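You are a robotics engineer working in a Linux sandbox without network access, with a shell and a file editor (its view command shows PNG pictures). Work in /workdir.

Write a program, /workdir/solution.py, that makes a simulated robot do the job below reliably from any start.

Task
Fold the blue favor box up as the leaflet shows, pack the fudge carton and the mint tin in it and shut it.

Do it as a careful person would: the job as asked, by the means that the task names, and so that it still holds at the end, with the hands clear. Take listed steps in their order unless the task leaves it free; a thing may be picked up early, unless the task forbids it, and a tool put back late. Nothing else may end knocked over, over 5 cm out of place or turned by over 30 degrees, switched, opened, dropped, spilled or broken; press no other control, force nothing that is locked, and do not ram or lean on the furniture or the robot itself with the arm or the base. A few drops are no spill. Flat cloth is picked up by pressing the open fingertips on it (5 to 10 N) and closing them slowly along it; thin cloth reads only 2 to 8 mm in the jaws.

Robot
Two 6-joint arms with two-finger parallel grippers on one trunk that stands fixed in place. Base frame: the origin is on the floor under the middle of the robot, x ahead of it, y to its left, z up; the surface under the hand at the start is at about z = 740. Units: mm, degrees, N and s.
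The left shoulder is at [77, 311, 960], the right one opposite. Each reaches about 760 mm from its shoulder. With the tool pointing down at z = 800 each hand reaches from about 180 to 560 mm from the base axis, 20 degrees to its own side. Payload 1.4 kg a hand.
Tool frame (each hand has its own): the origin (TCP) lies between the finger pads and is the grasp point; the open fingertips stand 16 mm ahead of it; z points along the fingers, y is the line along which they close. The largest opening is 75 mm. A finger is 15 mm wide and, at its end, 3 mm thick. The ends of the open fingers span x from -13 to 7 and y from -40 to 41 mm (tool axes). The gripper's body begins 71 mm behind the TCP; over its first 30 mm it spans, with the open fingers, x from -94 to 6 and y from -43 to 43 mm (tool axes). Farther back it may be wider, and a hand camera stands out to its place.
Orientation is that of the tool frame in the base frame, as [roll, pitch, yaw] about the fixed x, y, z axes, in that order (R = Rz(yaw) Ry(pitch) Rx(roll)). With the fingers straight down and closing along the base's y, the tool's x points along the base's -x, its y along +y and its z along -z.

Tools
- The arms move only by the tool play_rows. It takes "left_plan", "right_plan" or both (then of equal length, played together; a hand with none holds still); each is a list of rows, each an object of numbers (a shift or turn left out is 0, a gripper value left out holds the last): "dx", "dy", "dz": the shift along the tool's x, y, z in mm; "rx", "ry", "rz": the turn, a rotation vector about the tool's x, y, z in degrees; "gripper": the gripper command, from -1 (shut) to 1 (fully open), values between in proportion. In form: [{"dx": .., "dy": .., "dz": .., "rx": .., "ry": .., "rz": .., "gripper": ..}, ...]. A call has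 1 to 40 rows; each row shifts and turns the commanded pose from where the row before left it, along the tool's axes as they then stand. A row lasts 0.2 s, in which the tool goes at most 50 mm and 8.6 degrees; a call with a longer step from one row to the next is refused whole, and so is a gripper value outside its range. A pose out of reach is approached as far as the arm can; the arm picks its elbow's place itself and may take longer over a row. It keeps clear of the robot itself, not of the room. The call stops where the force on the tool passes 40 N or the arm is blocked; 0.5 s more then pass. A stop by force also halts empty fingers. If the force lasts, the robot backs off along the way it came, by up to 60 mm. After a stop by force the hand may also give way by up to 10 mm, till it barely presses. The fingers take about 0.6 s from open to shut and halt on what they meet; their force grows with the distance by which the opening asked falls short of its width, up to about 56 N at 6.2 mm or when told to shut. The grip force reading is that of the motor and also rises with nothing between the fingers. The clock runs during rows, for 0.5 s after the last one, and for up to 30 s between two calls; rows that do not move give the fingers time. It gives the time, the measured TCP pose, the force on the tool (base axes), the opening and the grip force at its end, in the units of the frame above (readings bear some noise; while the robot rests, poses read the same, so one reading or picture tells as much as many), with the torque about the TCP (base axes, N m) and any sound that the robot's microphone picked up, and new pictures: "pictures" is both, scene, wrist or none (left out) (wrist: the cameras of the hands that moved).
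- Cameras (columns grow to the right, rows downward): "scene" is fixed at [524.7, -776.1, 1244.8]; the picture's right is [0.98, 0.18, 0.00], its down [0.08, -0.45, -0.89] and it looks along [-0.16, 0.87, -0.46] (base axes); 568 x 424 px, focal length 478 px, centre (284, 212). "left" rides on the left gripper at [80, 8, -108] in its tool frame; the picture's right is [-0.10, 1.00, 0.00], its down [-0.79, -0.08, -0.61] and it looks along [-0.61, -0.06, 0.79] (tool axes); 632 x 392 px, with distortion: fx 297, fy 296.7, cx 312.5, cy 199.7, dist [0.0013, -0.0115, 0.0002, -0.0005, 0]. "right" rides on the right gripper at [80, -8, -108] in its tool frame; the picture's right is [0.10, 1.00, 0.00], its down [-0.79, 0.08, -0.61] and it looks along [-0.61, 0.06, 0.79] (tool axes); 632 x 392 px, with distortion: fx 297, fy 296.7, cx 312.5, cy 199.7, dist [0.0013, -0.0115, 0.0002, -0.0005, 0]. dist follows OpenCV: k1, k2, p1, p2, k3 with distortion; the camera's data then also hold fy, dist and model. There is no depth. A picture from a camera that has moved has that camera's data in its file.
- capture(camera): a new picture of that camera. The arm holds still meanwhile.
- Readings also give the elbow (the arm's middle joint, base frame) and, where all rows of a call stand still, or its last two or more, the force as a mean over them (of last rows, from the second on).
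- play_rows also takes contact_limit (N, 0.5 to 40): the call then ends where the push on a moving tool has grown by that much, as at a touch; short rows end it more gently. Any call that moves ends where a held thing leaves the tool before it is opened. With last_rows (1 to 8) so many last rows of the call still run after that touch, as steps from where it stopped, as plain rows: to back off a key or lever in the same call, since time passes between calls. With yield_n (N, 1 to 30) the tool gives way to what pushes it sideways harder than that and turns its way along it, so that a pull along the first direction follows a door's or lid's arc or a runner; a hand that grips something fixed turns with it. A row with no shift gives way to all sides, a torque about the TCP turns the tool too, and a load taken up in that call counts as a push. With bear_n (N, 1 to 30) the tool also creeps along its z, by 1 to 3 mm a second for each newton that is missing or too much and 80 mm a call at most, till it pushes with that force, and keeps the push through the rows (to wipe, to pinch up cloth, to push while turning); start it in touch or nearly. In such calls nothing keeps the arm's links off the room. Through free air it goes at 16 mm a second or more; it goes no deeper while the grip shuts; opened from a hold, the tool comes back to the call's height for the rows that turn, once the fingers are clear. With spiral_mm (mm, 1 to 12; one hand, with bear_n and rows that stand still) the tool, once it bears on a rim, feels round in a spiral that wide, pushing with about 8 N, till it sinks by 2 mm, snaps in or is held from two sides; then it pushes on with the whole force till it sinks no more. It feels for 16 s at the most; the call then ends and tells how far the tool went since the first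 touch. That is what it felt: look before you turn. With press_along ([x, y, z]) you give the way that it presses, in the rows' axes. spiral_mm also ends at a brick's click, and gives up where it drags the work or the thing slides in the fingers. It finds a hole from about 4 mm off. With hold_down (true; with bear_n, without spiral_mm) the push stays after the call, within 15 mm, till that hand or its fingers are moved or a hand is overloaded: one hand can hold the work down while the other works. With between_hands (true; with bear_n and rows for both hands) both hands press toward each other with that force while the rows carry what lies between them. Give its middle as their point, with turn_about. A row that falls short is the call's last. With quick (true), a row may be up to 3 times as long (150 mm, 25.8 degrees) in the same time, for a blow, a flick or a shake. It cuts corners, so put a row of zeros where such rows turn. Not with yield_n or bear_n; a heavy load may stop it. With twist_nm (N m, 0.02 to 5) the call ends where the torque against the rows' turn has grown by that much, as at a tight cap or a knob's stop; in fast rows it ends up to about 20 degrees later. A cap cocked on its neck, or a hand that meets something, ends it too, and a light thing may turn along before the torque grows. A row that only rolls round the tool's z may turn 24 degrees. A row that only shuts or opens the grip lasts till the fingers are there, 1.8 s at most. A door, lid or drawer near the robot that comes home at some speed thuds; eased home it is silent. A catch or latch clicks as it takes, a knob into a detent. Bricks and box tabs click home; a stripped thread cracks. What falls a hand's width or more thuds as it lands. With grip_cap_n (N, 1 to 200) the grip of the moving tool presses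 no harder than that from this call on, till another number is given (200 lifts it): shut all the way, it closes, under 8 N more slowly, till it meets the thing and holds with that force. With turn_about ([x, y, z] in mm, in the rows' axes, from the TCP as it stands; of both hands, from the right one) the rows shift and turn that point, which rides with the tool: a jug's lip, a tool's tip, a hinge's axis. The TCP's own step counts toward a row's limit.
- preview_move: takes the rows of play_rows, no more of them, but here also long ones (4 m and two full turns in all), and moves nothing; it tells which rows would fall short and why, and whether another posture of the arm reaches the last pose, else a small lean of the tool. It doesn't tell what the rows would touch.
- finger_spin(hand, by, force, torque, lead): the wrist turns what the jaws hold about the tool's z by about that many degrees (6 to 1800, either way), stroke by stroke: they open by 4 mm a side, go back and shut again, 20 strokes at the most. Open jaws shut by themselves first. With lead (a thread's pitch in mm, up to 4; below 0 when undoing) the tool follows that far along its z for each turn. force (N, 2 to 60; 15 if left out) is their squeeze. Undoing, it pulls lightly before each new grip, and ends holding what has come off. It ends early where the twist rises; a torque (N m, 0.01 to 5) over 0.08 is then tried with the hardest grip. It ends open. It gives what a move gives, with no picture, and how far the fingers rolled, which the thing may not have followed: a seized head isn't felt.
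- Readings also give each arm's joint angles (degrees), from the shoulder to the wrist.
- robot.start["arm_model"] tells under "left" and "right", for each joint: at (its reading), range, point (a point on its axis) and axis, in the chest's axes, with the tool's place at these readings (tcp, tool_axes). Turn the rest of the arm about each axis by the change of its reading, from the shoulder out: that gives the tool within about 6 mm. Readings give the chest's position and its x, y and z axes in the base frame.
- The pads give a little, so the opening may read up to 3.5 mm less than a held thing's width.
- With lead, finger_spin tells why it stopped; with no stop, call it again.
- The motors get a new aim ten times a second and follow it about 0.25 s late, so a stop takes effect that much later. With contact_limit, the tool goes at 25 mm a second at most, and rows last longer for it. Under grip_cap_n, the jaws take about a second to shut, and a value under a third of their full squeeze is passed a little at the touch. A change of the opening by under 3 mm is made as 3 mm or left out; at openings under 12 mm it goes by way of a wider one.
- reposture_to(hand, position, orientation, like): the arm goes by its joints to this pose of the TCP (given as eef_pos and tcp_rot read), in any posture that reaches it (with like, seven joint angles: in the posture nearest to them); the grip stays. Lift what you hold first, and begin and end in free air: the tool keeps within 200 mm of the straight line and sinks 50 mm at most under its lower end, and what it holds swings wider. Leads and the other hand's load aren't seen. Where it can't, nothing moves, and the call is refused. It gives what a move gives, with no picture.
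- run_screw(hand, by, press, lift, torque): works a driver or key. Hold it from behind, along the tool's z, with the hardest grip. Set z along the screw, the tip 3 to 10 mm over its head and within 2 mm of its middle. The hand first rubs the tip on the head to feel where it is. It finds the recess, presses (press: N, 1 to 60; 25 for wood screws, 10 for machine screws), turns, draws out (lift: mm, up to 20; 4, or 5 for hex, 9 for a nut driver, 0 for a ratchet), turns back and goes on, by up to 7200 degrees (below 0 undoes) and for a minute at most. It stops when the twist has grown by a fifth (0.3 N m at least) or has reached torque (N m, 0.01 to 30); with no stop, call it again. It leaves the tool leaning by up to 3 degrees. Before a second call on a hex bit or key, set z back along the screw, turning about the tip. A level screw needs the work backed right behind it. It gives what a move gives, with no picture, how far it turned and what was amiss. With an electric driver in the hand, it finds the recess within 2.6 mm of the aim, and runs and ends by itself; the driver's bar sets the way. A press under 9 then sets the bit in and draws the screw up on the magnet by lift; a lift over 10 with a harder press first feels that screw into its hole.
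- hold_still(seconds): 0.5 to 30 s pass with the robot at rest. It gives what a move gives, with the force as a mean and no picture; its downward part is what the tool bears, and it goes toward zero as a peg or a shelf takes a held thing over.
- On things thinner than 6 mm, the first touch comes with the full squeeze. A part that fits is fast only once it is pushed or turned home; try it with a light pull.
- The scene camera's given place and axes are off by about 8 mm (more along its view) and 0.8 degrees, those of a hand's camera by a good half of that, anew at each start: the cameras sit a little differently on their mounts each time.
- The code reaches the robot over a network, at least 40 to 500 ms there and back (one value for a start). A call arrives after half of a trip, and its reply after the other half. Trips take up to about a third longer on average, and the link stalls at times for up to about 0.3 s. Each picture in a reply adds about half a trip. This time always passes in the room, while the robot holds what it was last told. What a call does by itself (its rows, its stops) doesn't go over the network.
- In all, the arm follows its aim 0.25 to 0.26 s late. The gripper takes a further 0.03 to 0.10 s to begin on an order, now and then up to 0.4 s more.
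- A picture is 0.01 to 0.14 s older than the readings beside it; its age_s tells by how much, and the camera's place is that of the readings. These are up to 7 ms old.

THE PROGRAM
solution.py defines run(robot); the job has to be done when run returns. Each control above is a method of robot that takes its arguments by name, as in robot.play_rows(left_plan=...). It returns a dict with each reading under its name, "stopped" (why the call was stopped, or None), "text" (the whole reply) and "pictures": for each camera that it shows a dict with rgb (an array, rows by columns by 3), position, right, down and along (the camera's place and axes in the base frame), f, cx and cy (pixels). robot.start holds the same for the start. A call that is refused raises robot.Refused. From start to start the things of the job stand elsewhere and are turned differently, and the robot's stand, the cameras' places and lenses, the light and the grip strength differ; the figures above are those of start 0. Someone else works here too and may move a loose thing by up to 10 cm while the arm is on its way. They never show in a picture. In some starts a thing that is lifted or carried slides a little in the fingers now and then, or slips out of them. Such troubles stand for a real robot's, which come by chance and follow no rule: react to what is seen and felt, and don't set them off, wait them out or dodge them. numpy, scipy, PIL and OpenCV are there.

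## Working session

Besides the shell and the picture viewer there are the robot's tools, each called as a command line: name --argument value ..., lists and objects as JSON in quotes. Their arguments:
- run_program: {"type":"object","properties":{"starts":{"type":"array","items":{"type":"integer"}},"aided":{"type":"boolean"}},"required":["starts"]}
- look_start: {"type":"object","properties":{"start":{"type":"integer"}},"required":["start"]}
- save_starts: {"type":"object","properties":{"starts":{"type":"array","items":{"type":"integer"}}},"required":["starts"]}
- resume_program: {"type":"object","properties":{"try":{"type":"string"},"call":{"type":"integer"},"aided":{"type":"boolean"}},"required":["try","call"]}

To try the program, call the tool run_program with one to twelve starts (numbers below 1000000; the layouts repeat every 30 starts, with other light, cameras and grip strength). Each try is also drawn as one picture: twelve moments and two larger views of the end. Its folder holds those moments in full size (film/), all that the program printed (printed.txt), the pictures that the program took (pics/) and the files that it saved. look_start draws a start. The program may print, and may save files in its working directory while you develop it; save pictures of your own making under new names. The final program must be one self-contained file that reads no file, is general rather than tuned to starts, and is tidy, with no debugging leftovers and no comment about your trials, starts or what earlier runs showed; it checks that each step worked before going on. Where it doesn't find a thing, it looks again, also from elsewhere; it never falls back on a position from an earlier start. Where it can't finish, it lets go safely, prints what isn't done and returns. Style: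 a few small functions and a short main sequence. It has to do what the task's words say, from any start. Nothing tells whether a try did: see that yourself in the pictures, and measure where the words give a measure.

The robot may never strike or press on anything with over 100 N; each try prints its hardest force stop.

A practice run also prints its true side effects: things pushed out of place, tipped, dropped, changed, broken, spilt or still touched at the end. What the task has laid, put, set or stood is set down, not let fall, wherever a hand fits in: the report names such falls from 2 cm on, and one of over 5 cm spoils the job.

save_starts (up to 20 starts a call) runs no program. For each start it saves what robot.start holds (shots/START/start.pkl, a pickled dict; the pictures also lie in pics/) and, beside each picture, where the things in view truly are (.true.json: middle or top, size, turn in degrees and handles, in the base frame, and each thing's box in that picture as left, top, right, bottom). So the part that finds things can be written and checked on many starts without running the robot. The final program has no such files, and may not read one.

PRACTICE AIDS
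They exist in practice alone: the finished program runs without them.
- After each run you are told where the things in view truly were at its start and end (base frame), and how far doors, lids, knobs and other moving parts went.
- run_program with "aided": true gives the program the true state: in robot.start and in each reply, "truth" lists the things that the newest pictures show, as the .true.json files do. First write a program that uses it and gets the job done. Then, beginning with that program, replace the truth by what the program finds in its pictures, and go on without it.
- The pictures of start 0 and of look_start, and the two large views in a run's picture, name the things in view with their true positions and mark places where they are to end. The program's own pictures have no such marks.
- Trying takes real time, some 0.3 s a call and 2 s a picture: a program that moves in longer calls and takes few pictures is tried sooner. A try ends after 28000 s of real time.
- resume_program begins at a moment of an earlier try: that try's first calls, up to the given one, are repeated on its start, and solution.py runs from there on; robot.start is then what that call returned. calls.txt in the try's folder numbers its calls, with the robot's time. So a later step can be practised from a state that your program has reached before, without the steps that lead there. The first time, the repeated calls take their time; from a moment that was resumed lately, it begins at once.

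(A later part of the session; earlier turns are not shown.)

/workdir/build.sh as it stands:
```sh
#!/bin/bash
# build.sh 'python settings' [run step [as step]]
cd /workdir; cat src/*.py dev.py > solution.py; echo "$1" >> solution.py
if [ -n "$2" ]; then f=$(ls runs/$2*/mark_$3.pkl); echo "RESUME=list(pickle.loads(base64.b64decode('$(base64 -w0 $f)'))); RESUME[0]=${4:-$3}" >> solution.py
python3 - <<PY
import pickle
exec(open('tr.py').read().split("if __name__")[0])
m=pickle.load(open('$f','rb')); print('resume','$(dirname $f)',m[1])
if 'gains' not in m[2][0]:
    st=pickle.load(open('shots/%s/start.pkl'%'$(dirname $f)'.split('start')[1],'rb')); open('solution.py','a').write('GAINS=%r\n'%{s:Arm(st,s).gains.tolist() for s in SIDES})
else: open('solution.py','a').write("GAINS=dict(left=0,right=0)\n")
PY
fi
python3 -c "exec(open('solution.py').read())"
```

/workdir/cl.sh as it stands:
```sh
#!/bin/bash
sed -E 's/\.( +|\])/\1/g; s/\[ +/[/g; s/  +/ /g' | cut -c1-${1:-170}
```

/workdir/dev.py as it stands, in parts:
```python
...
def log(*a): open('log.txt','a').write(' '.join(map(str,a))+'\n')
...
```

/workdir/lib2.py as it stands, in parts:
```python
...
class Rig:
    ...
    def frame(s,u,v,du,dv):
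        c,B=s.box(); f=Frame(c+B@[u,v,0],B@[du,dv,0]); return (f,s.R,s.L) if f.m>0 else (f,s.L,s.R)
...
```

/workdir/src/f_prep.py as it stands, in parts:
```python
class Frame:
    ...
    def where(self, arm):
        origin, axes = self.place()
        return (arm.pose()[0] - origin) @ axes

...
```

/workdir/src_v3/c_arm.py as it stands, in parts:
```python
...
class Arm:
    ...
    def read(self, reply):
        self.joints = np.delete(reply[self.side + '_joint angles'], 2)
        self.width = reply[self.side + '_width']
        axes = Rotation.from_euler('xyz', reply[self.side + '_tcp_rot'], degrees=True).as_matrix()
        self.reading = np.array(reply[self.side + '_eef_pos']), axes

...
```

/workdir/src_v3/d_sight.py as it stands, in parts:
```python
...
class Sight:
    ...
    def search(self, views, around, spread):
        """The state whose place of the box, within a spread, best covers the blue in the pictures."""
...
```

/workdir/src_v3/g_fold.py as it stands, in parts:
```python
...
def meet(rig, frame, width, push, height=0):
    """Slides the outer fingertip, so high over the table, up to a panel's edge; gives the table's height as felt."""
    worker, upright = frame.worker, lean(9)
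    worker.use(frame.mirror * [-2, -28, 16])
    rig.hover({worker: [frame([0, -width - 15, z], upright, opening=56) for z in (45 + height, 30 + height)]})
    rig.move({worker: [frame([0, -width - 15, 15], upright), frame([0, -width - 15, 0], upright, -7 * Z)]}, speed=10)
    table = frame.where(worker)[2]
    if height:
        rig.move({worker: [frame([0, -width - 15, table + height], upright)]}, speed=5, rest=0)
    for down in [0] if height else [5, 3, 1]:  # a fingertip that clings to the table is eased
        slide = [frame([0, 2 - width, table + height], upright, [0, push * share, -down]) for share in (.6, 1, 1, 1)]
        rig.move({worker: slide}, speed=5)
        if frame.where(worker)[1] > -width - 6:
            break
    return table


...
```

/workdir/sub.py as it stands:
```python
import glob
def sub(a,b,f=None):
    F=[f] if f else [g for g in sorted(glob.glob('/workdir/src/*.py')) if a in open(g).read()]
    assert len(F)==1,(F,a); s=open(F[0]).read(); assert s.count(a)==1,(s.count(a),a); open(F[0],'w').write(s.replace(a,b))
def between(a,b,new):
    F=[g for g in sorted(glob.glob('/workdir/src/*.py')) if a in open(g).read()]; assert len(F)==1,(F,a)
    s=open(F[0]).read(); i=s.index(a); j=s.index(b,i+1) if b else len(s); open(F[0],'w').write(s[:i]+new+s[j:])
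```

```bash
cd /workdir; python3 - <<'EOF'
from PIL import Image, ImageDraw
L=[('417',['028_left','053_left']),('418',['025_left','050_left']),('410',['567_left','595_left']),('416',['541_left','556_left']),('416',['556_left','579_left'])]
o=Image.new('RGB',(4*474,3*294)); k=0
for s,ns in L:
    for n in ns:
        im=Image.open(f'runs/131_start{s}/pics/{n}.png').convert('RGB').resize((474,294)); ImageDraw.Draw(im).text((4,4),s+' '+n,fill=(255,0,0)); o.paste(im,((k%4)*474,(k//4)*294)); k+=1
o.save('/tmp/m.png')
EOF
sed -n 17,32p runs/131_start417/calls.txt | tr '\n' ';'; echo; sed -n 15,30p runs/131_start418/calls.txt | tr '\n' ';'; echo;  sed -n 503,518p runs/131_start410/calls.txt | tr '\n' ';'; echo; sed -n 480,513p runs/131_start416/calls.txt | tr '\n' ';'
```

```text
17 35.4 s play_rows;18 36.4 s play_rows;19 37.7 s play_rows;20 40.6 s play_rows;21 41.5 s play_rows;22 43.4 s play_rows;23 44.5 s play_rows;24 47.0 s play_rows;25 51.5 s play_rows;26 52.8 s play_rows;27 54.1 s play_rows;28 57.4 s play_rows;29 58.7 s play_rows;30 59.6 s reposture_to;31 60.5 s reposture_to;32 65.4 s play_rows;
15 35.3 s play_rows;16 36.4 s play_rows;17 38.0 s play_rows;18 39.9 s play_rows;19 40.9 s play_rows;20 43.1 s play_rows;21 44.3 s play_rows;22 46.9 s play_rows;23 51.4 s play_rows;24 52.8 s play_rows;25 54.3 s play_rows;26 57.8 s play_rows;27 59.3 s play_rows;28 60.3 s reposture_to;29 61.4 s reposture_to;30 64.9 s play_rows;
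503 1246.9 s play_rows;504 1247.9 s play_rows;505 1249.9 s play_rows;506 1251.5 s play_rows;507 1252.6 s play_rows;508 1254.8 s play_rows;509 1256.0 s play_rows;510 1258.7 s play_rows;511 1263.3 s play_rows;512 1264.8 s play_rows;513 1266.2 s play_rows;514 1269.7 s play_rows;515 1271.2 s play_rows;516 1272.2 s reposture_to;517 1273.3 s reposture_to;518 1276.6 s play_rows;
480 1170.2 s play_rows;481 1171.2 s play_rows;482 1173.0 s play_rows;483 1174.6 s play_rows;484 1175.6 s play_rows;485 1177.3 s play_rows;486 1178.7 s play_rows;487 1181.2 s play_rows;488 1182.6 s play_rows;489 1183.6 s reposture_to;490 1184.6 s reposture_to;491 1187.7 s play_rows;492 1188.7 s play_rows;493 1190.8 s play_rows;494 1191.8 s play_rows;495 1195.8 s play_rows;496 1196.9 s play_rows;497 1198.7 s play_rows;498 1200.3 s play_rows;499 1201.3 s play_rows;500 1203.5 s play_rows;501 1204.7 s play_rows;502 1207.3 s play_rows;503 1210.1 s play_rows;504 1211.1 s play_rows;505 1214.1 s play_rows;506 1216.2 s play_rows;507 1217.5 s play_rows;508 1219.0 s play_rows;509 1222.0 s play_rows;510 1223.4 s play_rows;511 1224.4 s reposture_to;512 1225.4 s reposture_to;513 1228.4 s play_rows;
```

View /tmp/m.png

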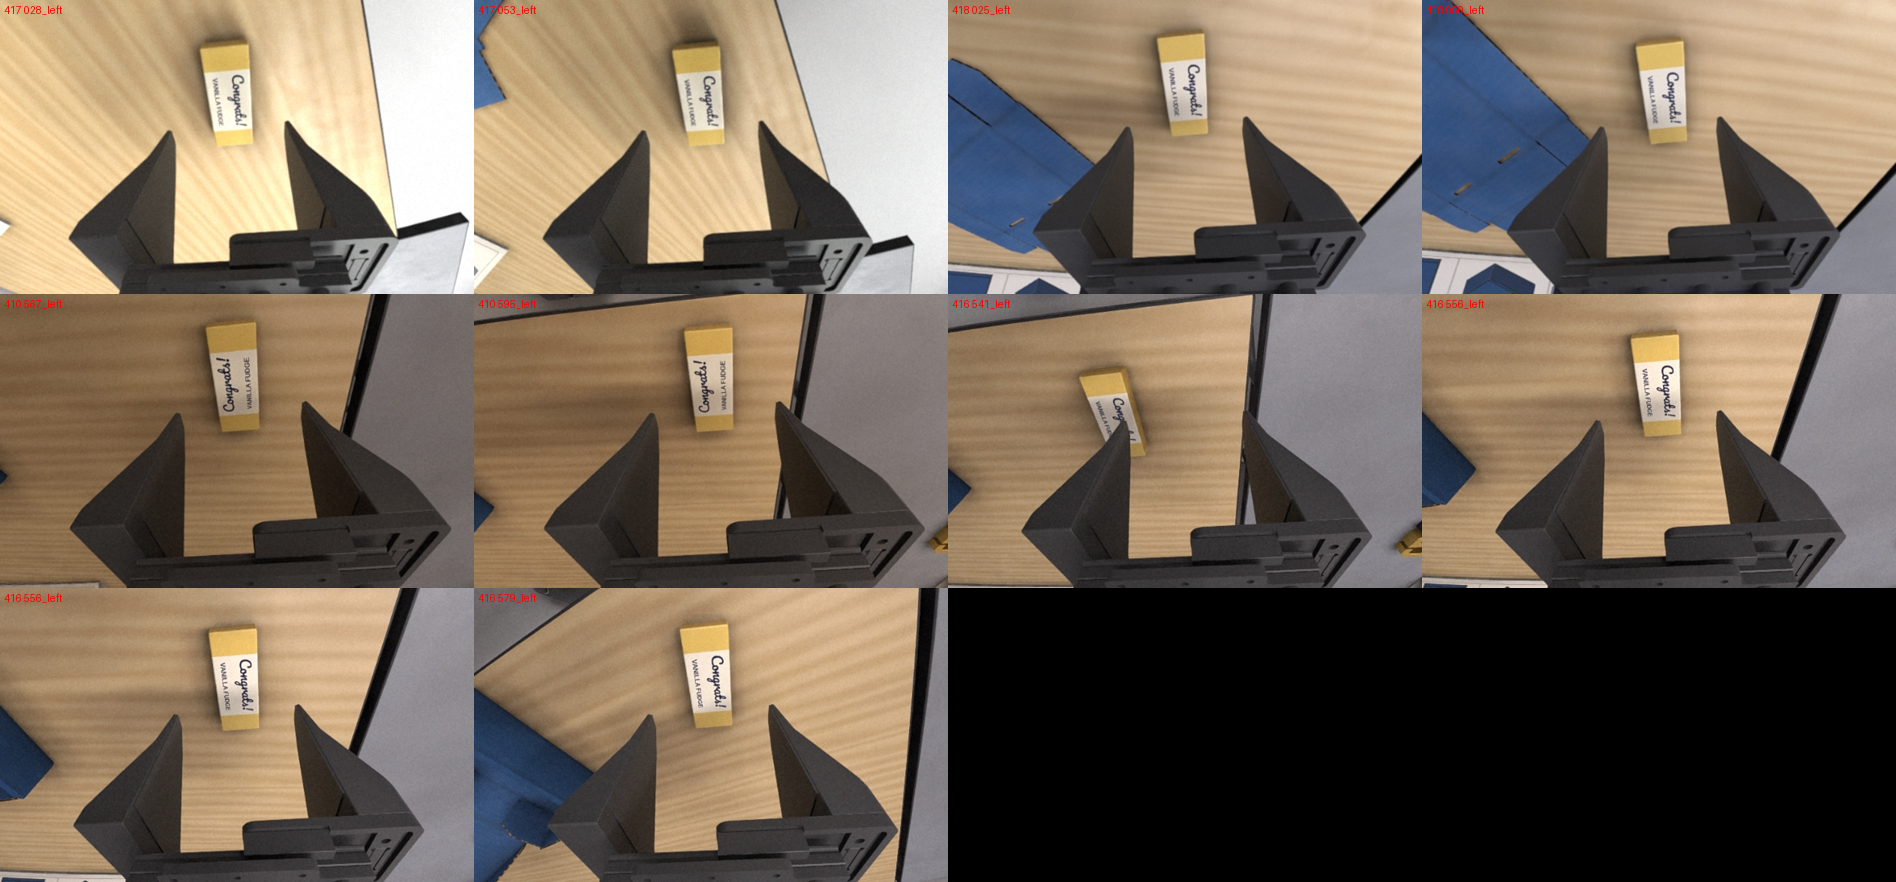

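```bash
cd /workdir; cat > solution.py <<'EOF'
def run(robot):
    s = robot.start
    print('PROBE', s['time'], s['left_eef_pos'], s['left_width'], s['left_ft_force'], s['stopped'])
EOF
```

```text
(no output)
```

resume_program --try "131_start417" --call 22

```text
start 417: the program ran to its end; ended at 43 s after 0 calls; force stops 0; side effects: none; picture: runs/134_start417/film.png
truly, at the start (base frame, mm): blue favor box middle [508.0, -181.0, 741.0], turned -14.0 degrees; fudge carton middle [382.0, 238.0, 749.0], turned 67.0 degrees; blue favor box inside top [509.0, -179.0, 743.0], turned -14.0 degrees; mint tin middle [406.0, -452.0, 749.0], turned 121.0 degrees; blue favor box left front ear middle [379.0, -239.0, 741.0], turned to -0.0 degrees (shut 90.0, open 0.0); blue favor box left side middle [399.0, -154.0, 741.0], turned to -0.0 degrees (shut 90.0, open 0.0); blue favor box wall top middle [481.0, -293.0, 741.0], turned to -0.0 degrees (shut 90.0, open 0.0); blue favor box front wall middle [487.0, -265.0, 741.0], turned to -0.0 degrees (shut 90.0, open 0.0); blue favor box inner wall middle [474.0, -321.0, 741.0], turned to -0.0 degrees (shut 90.0, open 0.0); blue favor box left back ear middle [420.0, -70.0, 741.0], turned to 0.0 degrees (shut 90.0, open 0.0); blue favor box back wall middle [529.0, -96.0, 741.0], turned to -0.0 degrees (shut 90.0, open 0.0); blue favor box right front ear middle [596.0, -292.0, 741.0], turned to -0.0 degrees (shut 90.0, open 0.0); blue favor box left lid wing middle [451.0, 10.0, 741.0], turned to 0.0 degrees (shut 90.0, open 0.0); blue favor box right side middle [617.0, -207.0, 741.0], turned to -0.0 degrees (shut 90.0, open 0.0); blue favor box lid middle [548.0, -16.0, 741.0], turned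 to -0.0 degrees (shut 90.0, open 0.0); blue favor box right back ear middle [637.0, -123.0, 741.0], turned to 0.0 degrees (shut 90.0, open 0.0)
truly, at the end (base frame, mm): blue favor box middle [508.0, -181.0, 741.0], turned -14.0 degrees; fudge carton middle [346.0, 180.0, 749.0], turned 67.0 degrees; blue favor box inside top [509.0, -179.0, 743.0], turned -14.0 degrees; mint tin middle [406.0, -452.0, 749.0], turned 121.0 degrees; blue favor box left front ear middle [379.0, -239.0, 741.0], turned to -0.0 degrees (shut 90.0, open 0.0); blue favor box inner wall middle [474.0, -321.0, 741.0], turned to -0.0 degrees (shut 90.0, open 0.0); blue favor box left lid wing middle [451.0, 10.0, 741.0], turned to 0.0 degrees (shut 90.0, open 0.0); blue favor box wall top middle [481.0, -293.0, 741.0], turned to -0.0 degrees (shut 90.0, open 0.0); blue favor box front wall middle [487.0, -265.0, 741.0], turned to -0.0 degrees (shut 90.0, open 0.0); blue favor box lid flap middle [567.0, 59.0, 741.0], turned to 0.0 degrees (shut 90.0, open 0.0); blue favor box left side middle [399.0, -154.0, 741.0], turned to -0.0 degrees (shut 90.0, open 0.0); blue favor box lid middle [548.0, -16.0, 741.0], turned to -0.0 degrees (shut 90.0, open 0.0); blue favor box left back ear middle [420.0, -70.0, 741.0], turned to 0.0 degrees (shut 90.0, open 0.0); blue favor box right front ear middle [596.0, -292.0, 741.0], turned to -0.0 degrees (shut 90.0, open 0.0); blue favor box back wall middle [529.0, -96.0, 741.0], turned to -0.0 degrees (shut 90.0, open 0.0); blue favor box right side middle [617.0, -207.0, 741.0], turned to -0.0 degrees (shut 90.0, open 0.0)
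truly, parts that move: blue favor box left front ear turns from 90 (shut) to 0 (open) degrees: -0 at the start, -0 to -0 on the way, -0 at the end; blue favor box left side turns from 90 (shut) to 0 (open) degrees: -0 at the start, -0 to -0 on the way, -0 at the end; blue favor box wall top turns from 90 (shut) to 0 (open) degrees: -0 at the start, -0 to -0 on the way, -0 at the end; blue favor box front wall turns from 90 (shut) to 0 (open) degrees: -0 at the start, -0 to -0 on the way, -0 at the end; blue favor box inner wall turns from 90 (shut) to 0 (open) degrees: -0 at the start, -0 to -0 on the way, -0 at the end; blue favor box left back ear turns from 90 (shut) to 0 (open) degrees: 0 at the start, 0 to 0 on the way, 0 at the end; blue favor box back wall turns from 90 (shut) to 0 (open) degrees: -0 at the start, -0 to -0 on the way, -0 at the end; blue favor box right front ear turns from 90 (shut) to 0 (open) degrees: -0 at the start, -0 to -0 on the way, -0 at the end
PROBE 43.4 [382.1, 240.4, 781.9] 61.0 [0.3, -0.8, 2.5] None
```

resume_program --try "131_start417" --call 24

```text
start 417: the program ran to its end; ended at 47 s after 0 calls; force stops 0; side effects: none; picture: runs/135_start417/film.png
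truly, at the start (base frame, mm): blue favor box middle [508.0, -181.0, 741.0], turned -14.0 degrees; fudge carton middle [382.0, 238.0, 749.0], turned 67.0 degrees; blue favor box inside top [509.0, -179.0, 743.0], turned -14.0 degrees; mint tin middle [406.0, -452.0, 749.0], turned 121.0 degrees; blue favor box left front ear middle [379.0, -239.0, 741.0], turned to -0.0 degrees (shut 90.0, open 0.0); blue favor box left side middle [399.0, -154.0, 741.0], turned to -0.0 degrees (shut 90.0, open 0.0); blue favor box wall top middle [481.0, -293.0, 741.0], turned to -0.0 degrees (shut 90.0, open 0.0); blue favor box front wall middle [487.0, -265.0, 741.0], turned to -0.0 degrees (shut 90.0, open 0.0); blue favor box inner wall middle [474.0, -321.0, 741.0], turned to -0.0 degrees (shut 90.0, open 0.0); blue favor box left back ear middle [420.0, -70.0, 741.0], turned to 0.0 degrees (shut 90.0, open 0.0); blue favor box back wall middle [529.0, -96.0, 741.0], turned to -0.0 degrees (shut 90.0, open 0.0); blue favor box right front ear middle [596.0, -292.0, 741.0], turned to -0.0 degrees (shut 90.0, open 0.0); blue favor box left lid wing middle [451.0, 10.0, 741.0], turned to 0.0 degrees (shut 90.0, open 0.0); blue favor box right side middle [617.0, -207.0, 741.0], turned to -0.0 degrees (shut 90.0, open 0.0); blue favor box lid middle [548.0, -16.0, 741.0], turned to -0.0 degrees (shut 90.0, open 0.0); blue favor box right back ear middle [637.0, -123.0, 741.0], turned to 0.0 degrees (shut 90.0, open 0.0)
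truly, at the end (base frame, mm): blue favor box middle [508.0, -181.0, 741.0], turned -14.0 degrees; fudge carton middle [346.0, 180.0, 749.0], turned 67.0 degrees; blue favor box inside top [509.0, -179.0, 743.0], turned -14.0 degrees; mint tin middle [406.0, -452.0, 749.0], turned 121.0 degrees; blue favor box left front ear middle [379.0, -239.0, 741.0], turned to -0.0 degrees (shut 90.0, open 0.0); blue favor box left lid wing middle [451.0, 10.0, 741.0], turned to 0.0 degrees (shut 90.0, open 0.0); blue favor box inner wall middle [474.0, -321.0, 741.0], turned to -0.0 degrees (shut 90.0, open 0.0); blue favor box wall top middle [481.0, -293.0, 741.0], turned to -0.0 degrees (shut 90.0, open 0.0); blue favor box lid flap middle [567.0, 59.0, 741.0], turned to 0.0 degrees (shut 90.0, open 0.0); blue favor box front wall middle [487.0, -265.0, 741.0], turned to -0.0 degrees (shut 90.0, open 0.0); blue favor box left side middle [399.0, -154.0, 741.0], turned to -0.0 degrees (shut 90.0, open 0.0); blue favor box lid middle [548.0, -16.0, 741.0], turned to -0.0 degrees (shut 90.0, open 0.0); blue favor box left back ear middle [420.0, -70.0, 741.0], turned to 0.0 degrees (shut 90.0, open 0.0); blue favor box right front ear middle [596.0, -292.0, 741.0], turned to -0.0 degrees (shut 90.0, open 0.0); blue favor box back wall middle [529.0, -96.0, 741.0], turned to -0.0 degrees (shut 90.0, open 0.0); blue favor box right side middle [617.0, -207.0, 741.0], turned to -0.0 degrees (shut 90.0, open 0.0)
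truly, parts that move: blue favor box left front ear turns from 90 (shut) to 0 (open) degrees: -0 at the start, -0 to -0 on the way, -0 at the end; blue favor box left side turns from 90 (shut) to 0 (open) degrees: -0 at the start, -0 to -0 on the way, -0 at the end; blue favor box wall top turns from 90 (shut) to 0 (open) degrees: -0 at the start, -0 to -0 on the way, -0 at the end; blue favor box front wall turns from 90 (shut) to 0 (open) degrees: -0 at the start, -0 to -0 on the way, -0 at the end; blue favor box inner wall turns from 90 (shut) to 0 (open) degrees: -0 at the start, -0 to -0 on the way, -0 at the end; blue favor box left back ear turns from 90 (shut) to 0 (open) degrees: 0 at the start, 0 to 0 on the way, 0 at the end; blue favor box back wall turns from 90 (shut) to 0 (open) degrees: -0 at the start, -0 to -0 on the way, -0 at the end; blue favor box right front ear turns from 90 (shut) to 0 (open) degrees: -0 at the start, -0 to -0 on the way, -0 at the end
PROBE 47.0 [381.1, 238.3, 756.1] 61.0 [-0.2, 0.1, 7.7] None
```

```bash
cd /workdir; cp clean_v3.py solution.py; grep -c "slipped off" runs/1{29,30,33}_*/printed.txt runs/131_*/printed.txt | grep -v ":0"; cat runs/1{21,29,30,31,33}_*/printed.txt | grep slipped | sort | uniq -c; awk '/^== 13/,/^== 14/' runs/130_start315/log.txt | ./cl.sh 170 | head -90
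```

```text
runs/129_start300/printed.txt:1
runs/129_start302/printed.txt:2
runs/129_start306/printed.txt:2
runs/129_start307/printed.txt:1
runs/130_start310/printed.txt:2
runs/130_start313/printed.txt:1
runs/130_start315/printed.txt:7
runs/130_start316/printed.txt:1
runs/133_start19/printed.txt:2
runs/131_start411/printed.txt:1
runs/131_start418/printed.txt:1
      2 Trouble while trying to fold the front wall, wall top, inner wall: the panel slipped off the finger
      3 Trouble while trying to fold the left lid wing: the panel slipped off the finger
      6 Trouble while trying to fold the left side: the panel slipped off the finger
     12 Trouble while trying to fold the lid flap: the panel slipped off the finger
      1 Trouble while trying to fold the right lid wing: the panel slipped off the finger
      3 Trouble while trying to fold the right side: the panel slipped off the finger
== 13 fold the lid flap call 511 t 1115
 #513 step lr ok 0.88 [478 3 360] err [4 1 0] wt=67/85 iw=87/95 lf=1/0 1s
 #516 carry l ok 0.85 [477 3 360] err [3 1 0] wt=67/85 iw=87/95 0s
 #525 bring lr ok 0.90 [394 27 435] err [2 0 1] wt=65/85 iw=87/95 1s
 #528 carry l ok 0.56 [396 28 435] err [4 1 1] wt=65/85 iw=87/95 0s
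 #537 bring lr ok 0.88 [360 33 458] err [2 -0 0] wt=63/85 iw=86/95 1s
 #539 hold lr ok 0.88 [360 33 459] err [2 0 1] wt=63/85 iw=86/95 1s
 #543 meet r ok 0.81 [361 33 458] err [3 -0 0] wt=63/85 iw=86/95 0s
 TROUBLE #547 the panel slipped off the finger ['step:1323', 'fold_flap:1045', 'crease:1027', 'nip:983', 'lift:977']
 #555 step lr ok 0.90 [361 33 458] err [4 -1 0] wt=62/85 iw=86/94 lf=2/0 1s
 #557 hold lr ok 0.89 [360 34 459] err [3 -0 1] wt=62/85 iw=86/94 1s
 #561 meet r ok 0.82 [360 34 459] err [3 -0 1] wt=62/85 iw=86/94 0s
 TROUBLE #566 the panel slipped off the finger ['step:1323', 'fold_flap:1045', 'crease:1027', 'nip:983', 'lift:977']
 #574 step lr ok 0.89 [360 34 458] err [3 0 0] wt=62/85 iw=86/94 lf=2/0 2s
 #576 hold lr ok 0.88 [359 34 458] err [2 0 0] wt=62/85 iw=86/94 1s
 #580 meet r ok 0.81 [360 34 458] err [3 0 0] wt=62/85 iw=86/94 0s
 TROUBLE #585 the panel slipped off the finger ['step:1323', 'fold_flap:1045', 'crease:1027', 'nip:983', 'lift:977']
 #593 step lr ok 0.89 [361 35 458] err [5 0 0] wt=61/85 iw=85/94 lf=2/1 1s
 #595 hold lr ok 0.87 [359 35 458] err [3 -0 0] wt=61/85 iw=85/94 1s
 #599 meet r ok 0.82 [359 35 458] err [3 -0 0] wt=61/85 iw=85/94 0s
 TROUBLE #605 the panel slipped off the finger ['step:1323', 'fold_flap:1045', 'crease:1027', 'nip:983', 'lift:977']
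 #613 step lr ok 0.90 [359 37 458] err [3 1 0] wt=61/85 iw=85/94 lf=2/1 1s
 #615 hold lr ok 0.87 [358 36 458] err [2 0 0] wt=61/85 iw=85/94 1s
 #619 meet r ok 0.80 [359 36 458] err [3 -0 0] wt=61/85 iw=85/94 0s
 #628 meet r ok 0.69 [359 37 458] err [4 1 0] wt=61/85 iw=85/94 0s
 #642 step lr ok 0.87 [359 35 458] err [4 -1 0] wt=61/85 iw=85/94 lf=56/54 1s
== 14 fold the back wall call 642 t 1384
```

```bash
cd /workdir; ./build.sh "VERB=2; STOP=13; WATCH=('lift','meet','hold')" 130_start315 13
```

```text
resume runs/130_start315 511
```

resume_program --try "130_start315" --call 511 --aided true

```text
start 315: the program ran to its end; ended at 1446 s after 162 calls; force stops 0; side effects: none; picture: runs/136_start315/film.png
truly, at the start (base frame, mm): blue favor box middle [364.0, 48.0, 741.0], turned -87.0 degrees; fudge carton middle [456.0, 378.0, 749.0], turned 118.0 degrees; blue favor box inside top [365.0, 48.0, 743.0], turned -87.0 degrees; mint tin middle [474.0, -160.0, 749.0], turned 130.0 degrees; three-shaped numeral middle [399.0, 944.0, 748.0], turned -83.0 degrees
truly, at the end (base frame, mm): blue favor box middle [354.0, 42.0, 742.0], turned -172.0 degrees; fudge carton middle [329.0, 414.0, 749.0], turned 180.0 degrees; blue favor box inside top [354.0, 41.0, 743.0], turned -172.0 degrees; mint tin middle [324.0, -414.0, 749.0], turned 113.0 degrees; blue favor box wall top middle [346.0, 100.0, 793.0], turned to 84.6 degrees (shut 90.0, open 0.0); blue favor box left back ear middle [419.0, -9.0, 766.0], turned to 87.8 degrees (shut 90.0, open 0.0); blue favor box left side middle [439.0, 54.0, 767.0], turned to 91.2 degrees (shut 90.0, open 0.0); blue favor box inner wall middle [347.0, 96.0, 768.0], turned to 94.5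 degrees (shut 90.0, open 0.0); blue favor box front wall middle [346.0, 103.0, 767.0], turned to 89.5 degrees (shut 90.0, open 0.0); blue favor box right back ear middle [305.0, -25.0, 767.0], turned to 86.5 degrees (shut 90.0, open 0.0); blue favor box lid flap middle [386.0, -194.0, 758.0], turned to 53.7 degrees (shut 90.0, open 0.0); blue favor box right side middle [269.0, 31.0, 767.0], turned to 90.5 degrees (shut 90.0, open 0.0); blue favor box right front ear middle [290.0, 92.0, 767.0], turned to 89.6 degrees (shut 90.0, open 0.0); blue favor box back wall middle [366.0, -44.0, 742.0], turned to -0.1 degrees (shut 90.0, open 0.0); blue favor box left lid wing middle [458.0, -117.0, 760.0], turned to 92.3 degrees (shut 90.0, open 0.0); blue favor box right lid wing middle [297.0, -139.0, 760.0], turned to 91.8 degrees (shut 90.0, open 0.0)
truly, parts that move: blue favor box left side turns from 90 (shut) to 0 (open) degrees: -0 at the start, -0 to 148.7 on the way, 91.2 at the end; blue favor box left back ear turns from 90 (shut) to 0 (open) degrees: 0 at the start, -36.1 to 148.8 on the way, 87.8 at the end; blue favor box right side turns from 90 (shut) to 0 (open) degrees: -0 at the start, -0 to 147.5 on the way, 90.5 at the end; blue favor box left front ear turns from 90 (shut) to 0 (open) degrees: -0 at the start, -36.1 to 150.2 on the way, 89.6 at the end; blue favor box right back ear turns from 90 (shut) to 0 (open) degrees: 0 at the start, -30.7 to 146.5 on the way, 86.5 at the end; blue favor box back wall turns from 90 (shut) to 0 (open) degrees: -0 at the start, -3.3 to 0.5 on the way, -0.1 at the end; blue favor box right front ear turns from 90 (shut) to 0 (open) degrees: -0 at the start, -30.7 to 150.6 on the way, 89.6 at the end; blue favor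 box left lid wing turns from 90 (shut) to 0 (open) degrees: 0 at the start, 0 to 155.7 on the way, 92.3 at the end
Trouble while trying to fold the lid flap: the panel slipped off the finger
Trouble while trying to fold the lid flap: the panel slipped off the finger
Trouble while trying to fold the lid flap: the panel slipped off the finger
Trouble while trying to fold the lid flap: the panel slipped off the finger
Trouble while trying to fold the lid flap: the panel slipped off the finger
Trouble while trying to fold the lid flap: the panel slipped off the finger
```

```bash
cd /workdir; grep -E " (lift|meet|hold):|TROUBLE|meet r" runs/136_start315/log.txt | ./cl.sh 130 | sed -E "s/\['step.*//" | awk 'NR<=44 || NR>=70' | head -75
```

```text
 538 hold:3 l[-32 73 59] d[-4 1 -6] w0 F[1 -0 3] r[-2 -111 119] d[-2 -1 -1] w75 F[-8 2 -1] fw=90 wt=85 iw=95 ls=91 lfe=90 lbe=88 l
 540 hold:5 l[-32 75 14] d[-4 3 -6] w0 F[1 -0 3] 
 541 hold:6 l[-33 77 -3] d[-5 5 -7] w0 F[0 3 17] 
 542 meet:4 r[1 -57 31] d[1 2 1] w56 F[1 0 2] 
 #543 meet r ok 0.81 [361 37 459] err [4 -0 1] wt=63/85 iw=87/95 0s
 544 meet:5 r[-0 -58 -2] d[-0 2 -2] w56 F[-0 -1 9] 
 545 meet:11 r[-0 -50 -2] d[-0 -7 1] w57 F[-1 -9 11] 
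 546 lift:16 r[-2 -41 4] d[-2 7 -6] w57 F[5 -7 -4] lf=8 
 547 lift:16 r[-1 -6 15] d[-1 30 -5] w56 F[0 0 -2] lf=0 
 TROUBLE #547 the panel slipped off the finger 
 556 hold:3 l[-33 75 55] d[-5 3 -10] w0 F[1 0 2] r[-3 -111 120] d[-3 -1 0] w74 F[-7 3 -1] BOX[0 1 0 0]
 558 hold:5 l[-33 75 13] d[-5 3 -7] w0 F[1 -1 2] 
 559 hold:6 l[-34 76 -2] d[-6 4 -6] w0 F[-1 1 19] 
 560 meet:4 r[1 -59 30] d[1 1 -0] w56 F[0 -1 1] 
 #561 meet r ok 0.82 [360 38 458] err [3 -0 0] wt=63/85 iw=87/95 0s
 562 meet:5 r[-0 -57 -2] d[-0 2 -2] w56 F[0 -1 10] 
 563 meet:11 r[-1 -49 -2] d[-1 -7 0] w57 F[-0 -9 12] 
 564 lift:16 r[-1 -41 4] d[-1 6 -6] w57 F[6 -7 -5] lf=8 
 565 lift:16 r[-1 -10 15] d[-1 26 -5] w56 F[-0 0 -4] lf=0 
 TROUBLE #565 the panel slipped off the finger 
 574 hold:3 l[-32 76 56] d[-4 4 -9] w0 F[1 -1 2] r[-2 -111 119] d[-2 -1 -1] w74 F[-6 3 -1] BOX[-1 1 0 0]
 576 hold:5 l[-32 76 15] d[-4 4 -5] w0 F[1 -0 2] 
 577 hold:6 l[-34 77 -3] d[-6 5 -7] w0 F[-0 3 19] 
 578 meet:4 r[1 -58 30] d[1 1 0] w56 F[0 -1 3] 
 #579 meet r ok 0.81 [360 39 458] err [4 -0 0] wt=62/85 iw=86/94 0s
 580 meet:5 r[1 -58 -2] d[1 1 -2] w56 F[2 -0 10] 
 581 meet:11 r[1 -49 -2] d[1 -7 0] w57 F[-0 -10 12] 
 582 lift:16 r[-1 -41 4] d[-1 6 -6] w57 F[6 -7 -4] lf=8 
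 583 lift:16 r[0 -10 14] d[0 25 -6] w56 F[0 -0 -3] lf=0 
 TROUBLE #583 the panel slipped off the finger 
 592 hold:3 l[-33 75 56] d[-5 3 -9] w0 F[1 1 2] r[-2 -111 119] d[-2 -1 -1] w74 F[-8 2 -2] 
 594 hold:5 l[-33 76 15] d[-5 4 -5] w0 F[0 0 2] 
 595 hold:6 l[-33 77 -4] d[-5 5 -8] w0 F[2 2 20] 
 596 meet:4 r[-0 -59 30] d[-0 0 0] w56 F[1 -0 2] 
 #597 meet r ok 0.81 [359 39 458] err [3 -0 0] wt=62/85 iw=86/94 0s
 598 meet:5 r[0 -58 -2] d[0 1 -2] w56 F[1 0 10] 
 599 meet:11 r[0 -50 -2] d[0 -8 -0] w57 F[-1 -8 11] 
 600 lift:16 r[-1 -40 5] d[-1 8 -5] w57 F[5 -7 -4] lf=8 
 601 lift:16 r[-0 -7 14] d[-0 28 -5] w56 F[1 0 -3] lf=0 
 TROUBLE #601 the panel slipped off the finger 
 610 hold:3 l[-32 76 58] d[-4 4 -7] w0 F[0 1 2] r[-2 -110 119] d[-2 -0 -1] w74 F[-8 2 -0] BOX[-1 1 0 0]
 612 hold:5 l[-32 77 14] d[-4 5 -6] w0 F[1 1 3] 
 613 hold:6 l[-33 78 -3] d[-5 6 -7] w0 F[1 2 20] 
 614 meet:4 r[-1 -58 30] d[-1 2 -0] w56 F[-1 -0 2] 
 656 lift:16 r[1 -37 13] d[1 -3 -7] w57 F[1 -9 -4] lf=23 
 657 lift:16 r[1 -32 22] d[1 -5 -6] w57 F[1 -9 -2] lf=35 
 660 meet:4 r[1 -62 32] d[1 -4 2] w56 F[1 -1 3] lf=18 BOX[0 1 0 0]
 #661 meet r ok 0.66 [358 43 458] err [4 -0 -0] wt=61/85 iw=85/94 0s
 662 meet:5 r[1 -62 -2] d[1 -4 -2] w56 F[-1 -1 10] BOX[-0 -1 0 0]
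 663 meet:11 r[1 -40 -2] d[1 1 -0] w57 F[-6 -8 7] 
 664 lift:16 r[1 -35 8] d[1 0 -1] w57 F[1 -7 -2] lf=33 
 665 lift:16 r[1 -32 14] d[1 -5 -4] w57 F[0 -6 -4] lf=43 
 666 lift:16 r[1 -22 23] d[1 -4 -3] w57 F[-1 -4 -3] lf=61 
 667 lift:16 r[0 -11 28] d[0 -3 -1] w57 F[2 -3 -3] lf=79 
```

```bash
cd /workdir; grep -E " (lift|meet):1[0-9]|TROUBLE" runs/136_start315/log.txt | ./cl.sh 100 | sed -E "s/\['step.*//" | sed -n 17,36p; grep -l "meet:11" runs/1[0-2]*/log.txt | wc -l; python3 - <<'EOF'
import glob,re
rows=[]
for f in sorted(glob.glob('runs/1[0-3]*/log.txt')):
    L=open(f).read().splitlines(); step=None
    for i,l in enumerate(L):
        if l.startswith('== '): step=int(l.split()[1])
        m=re.search(r'meet:11 (\w)\[([^\]]*)\] d\[([^\]]*)\]',l)
        if m and i+1<len(L) and 'lift:' in L[i+1]:
            j=i+1
            while j<len(L) and ('lift:' in L[j] or '!' in L[j]): j+=1
            p=[float(v) for v in m[2].split()]; d=[float(v) for v in m[3].split()]
            q=[float(v) for v in re.search(r'\[([^\]]*)\]',L[i+1])[1].split()]
            rows.append((f[5:-8],step,p[1],d[1],q[1]-p[1],q[2]-p[2],j<len(L) and 'slipped' in L[j]))
print(len(rows))
for r in rows[:80]: print(r)
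EOF
```

```text
 617 meet:11 r[-0 -50 -2] d[-0 -8 0] w57 F[-0 -10 11] 
 618 lift:16 r[-2 -41 3] d[-2 8 -6] w57 F[4 -8 -4] lf=6 
 619 lift:16 r[-1 -28 12] d[-1 7 -8] w56 F[1 -3 -4] lf=1 
 620 lift:16 r[-3 16 16] d[-3 39 -5] w56 F[-7 -3 1] 
 TROUBLE #620 the panel slipped off the finger 
 636 meet:11 r[-1 -41 -2] d[-1 1 -0] w57 F[-5 -8 7] 
 637 lift:16 r[-1 -41 6] d[-1 -1 -4] w57 F[-0 -9 -4] lf=10 
 638 lift:16 r[0 -4 16] d[0 31 -5] w56 F[-0 1 -2] lf=1 
 TROUBLE #638 the panel slipped off the finger 
 654 meet:11 r[1 -41 -2] d[1 1 0] w57 F[-7 -9 7] 
 655 lift:16 r[1 -40 5] d[1 -0 -4] w57 F[-1 -9 -4] lf=10 
 656 lift:16 r[1 -37 13] d[1 -3 -7] w57 F[1 -9 -4] lf=23 
 657 lift:16 r[1 -32 22] d[1 -5 -6] w57 F[1 -9 -2] lf=35 
 663 meet:11 r[1 -40 -2] d[1 1 -0] w57 F[-6 -8 7] 
 664 lift:16 r[1 -35 8] d[1 0 -1] w57 F[1 -7 -2] lf=33 
 665 lift:16 r[1 -32 14] d[1 -5 -4] w57 F[0 -6 -4] lf=43 
 666 lift:16 r[1 -22 23] d[1 -4 -3] w57 F[-1 -4 -3] lf=61 
 667 lift:16 r[0 -11 28] d[0 -3 -1] w57 F[2 -3 -3] lf=79 
2
16
('119_start43', 5, -46.0, 3.0, 0.0, 6.0, False)
('119_start43', 5, -46.0, 3.0, 2.0, 9.0, False)
('119_start43', 5, -46.0, 2.0, 3.0, 8.0, False)
('128_start209', 4, -46.0, 4.0, 1.0, 9.0, False)
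('128_start209', 4, -45.0, 4.0, 1.0, 10.0, False)
('128_start209', 4, -46.0, 2.0, 5.0, 12.0, False)
('128_start209', 5, -47.0, 2.0, 1.0, 8.0, False)
('128_start209', 5, -49.0, -1.0, 2.0, 10.0, False)
('136_start315', 13, -50.0, -7.0, 9.0, 6.0, False)
('136_start315', 13, -49.0, -7.0, 8.0, 6.0, False)
('136_start315', 13, -49.0, -7.0, 8.0, 6.0, False)
('136_start315', 13, -50.0, -8.0, 10.0, 7.0, False)
('136_start315', 13, -50.0, -8.0, 9.0, 5.0, False)
('136_start315', 13, -41.0, 1.0, 0.0, 8.0, False)
('136_start315', 13, -41.0, 1.0, 1.0, 7.0, False)
('136_start315', 13, -40.0, 1.0, 5.0, 10.0, False)
```

```bash
cd /workdir; python3 - <<'EOF'
exec(open('sub.py').read())
sub('if frame.where(worker)[1] > -width - 6:','if frame.where(worker)[1] > -width - 1:')
EOF
./build.sh "VERB=2; KEEP=1; WATCH=('lift','meet','hold')"
```

```text
(no output)
```

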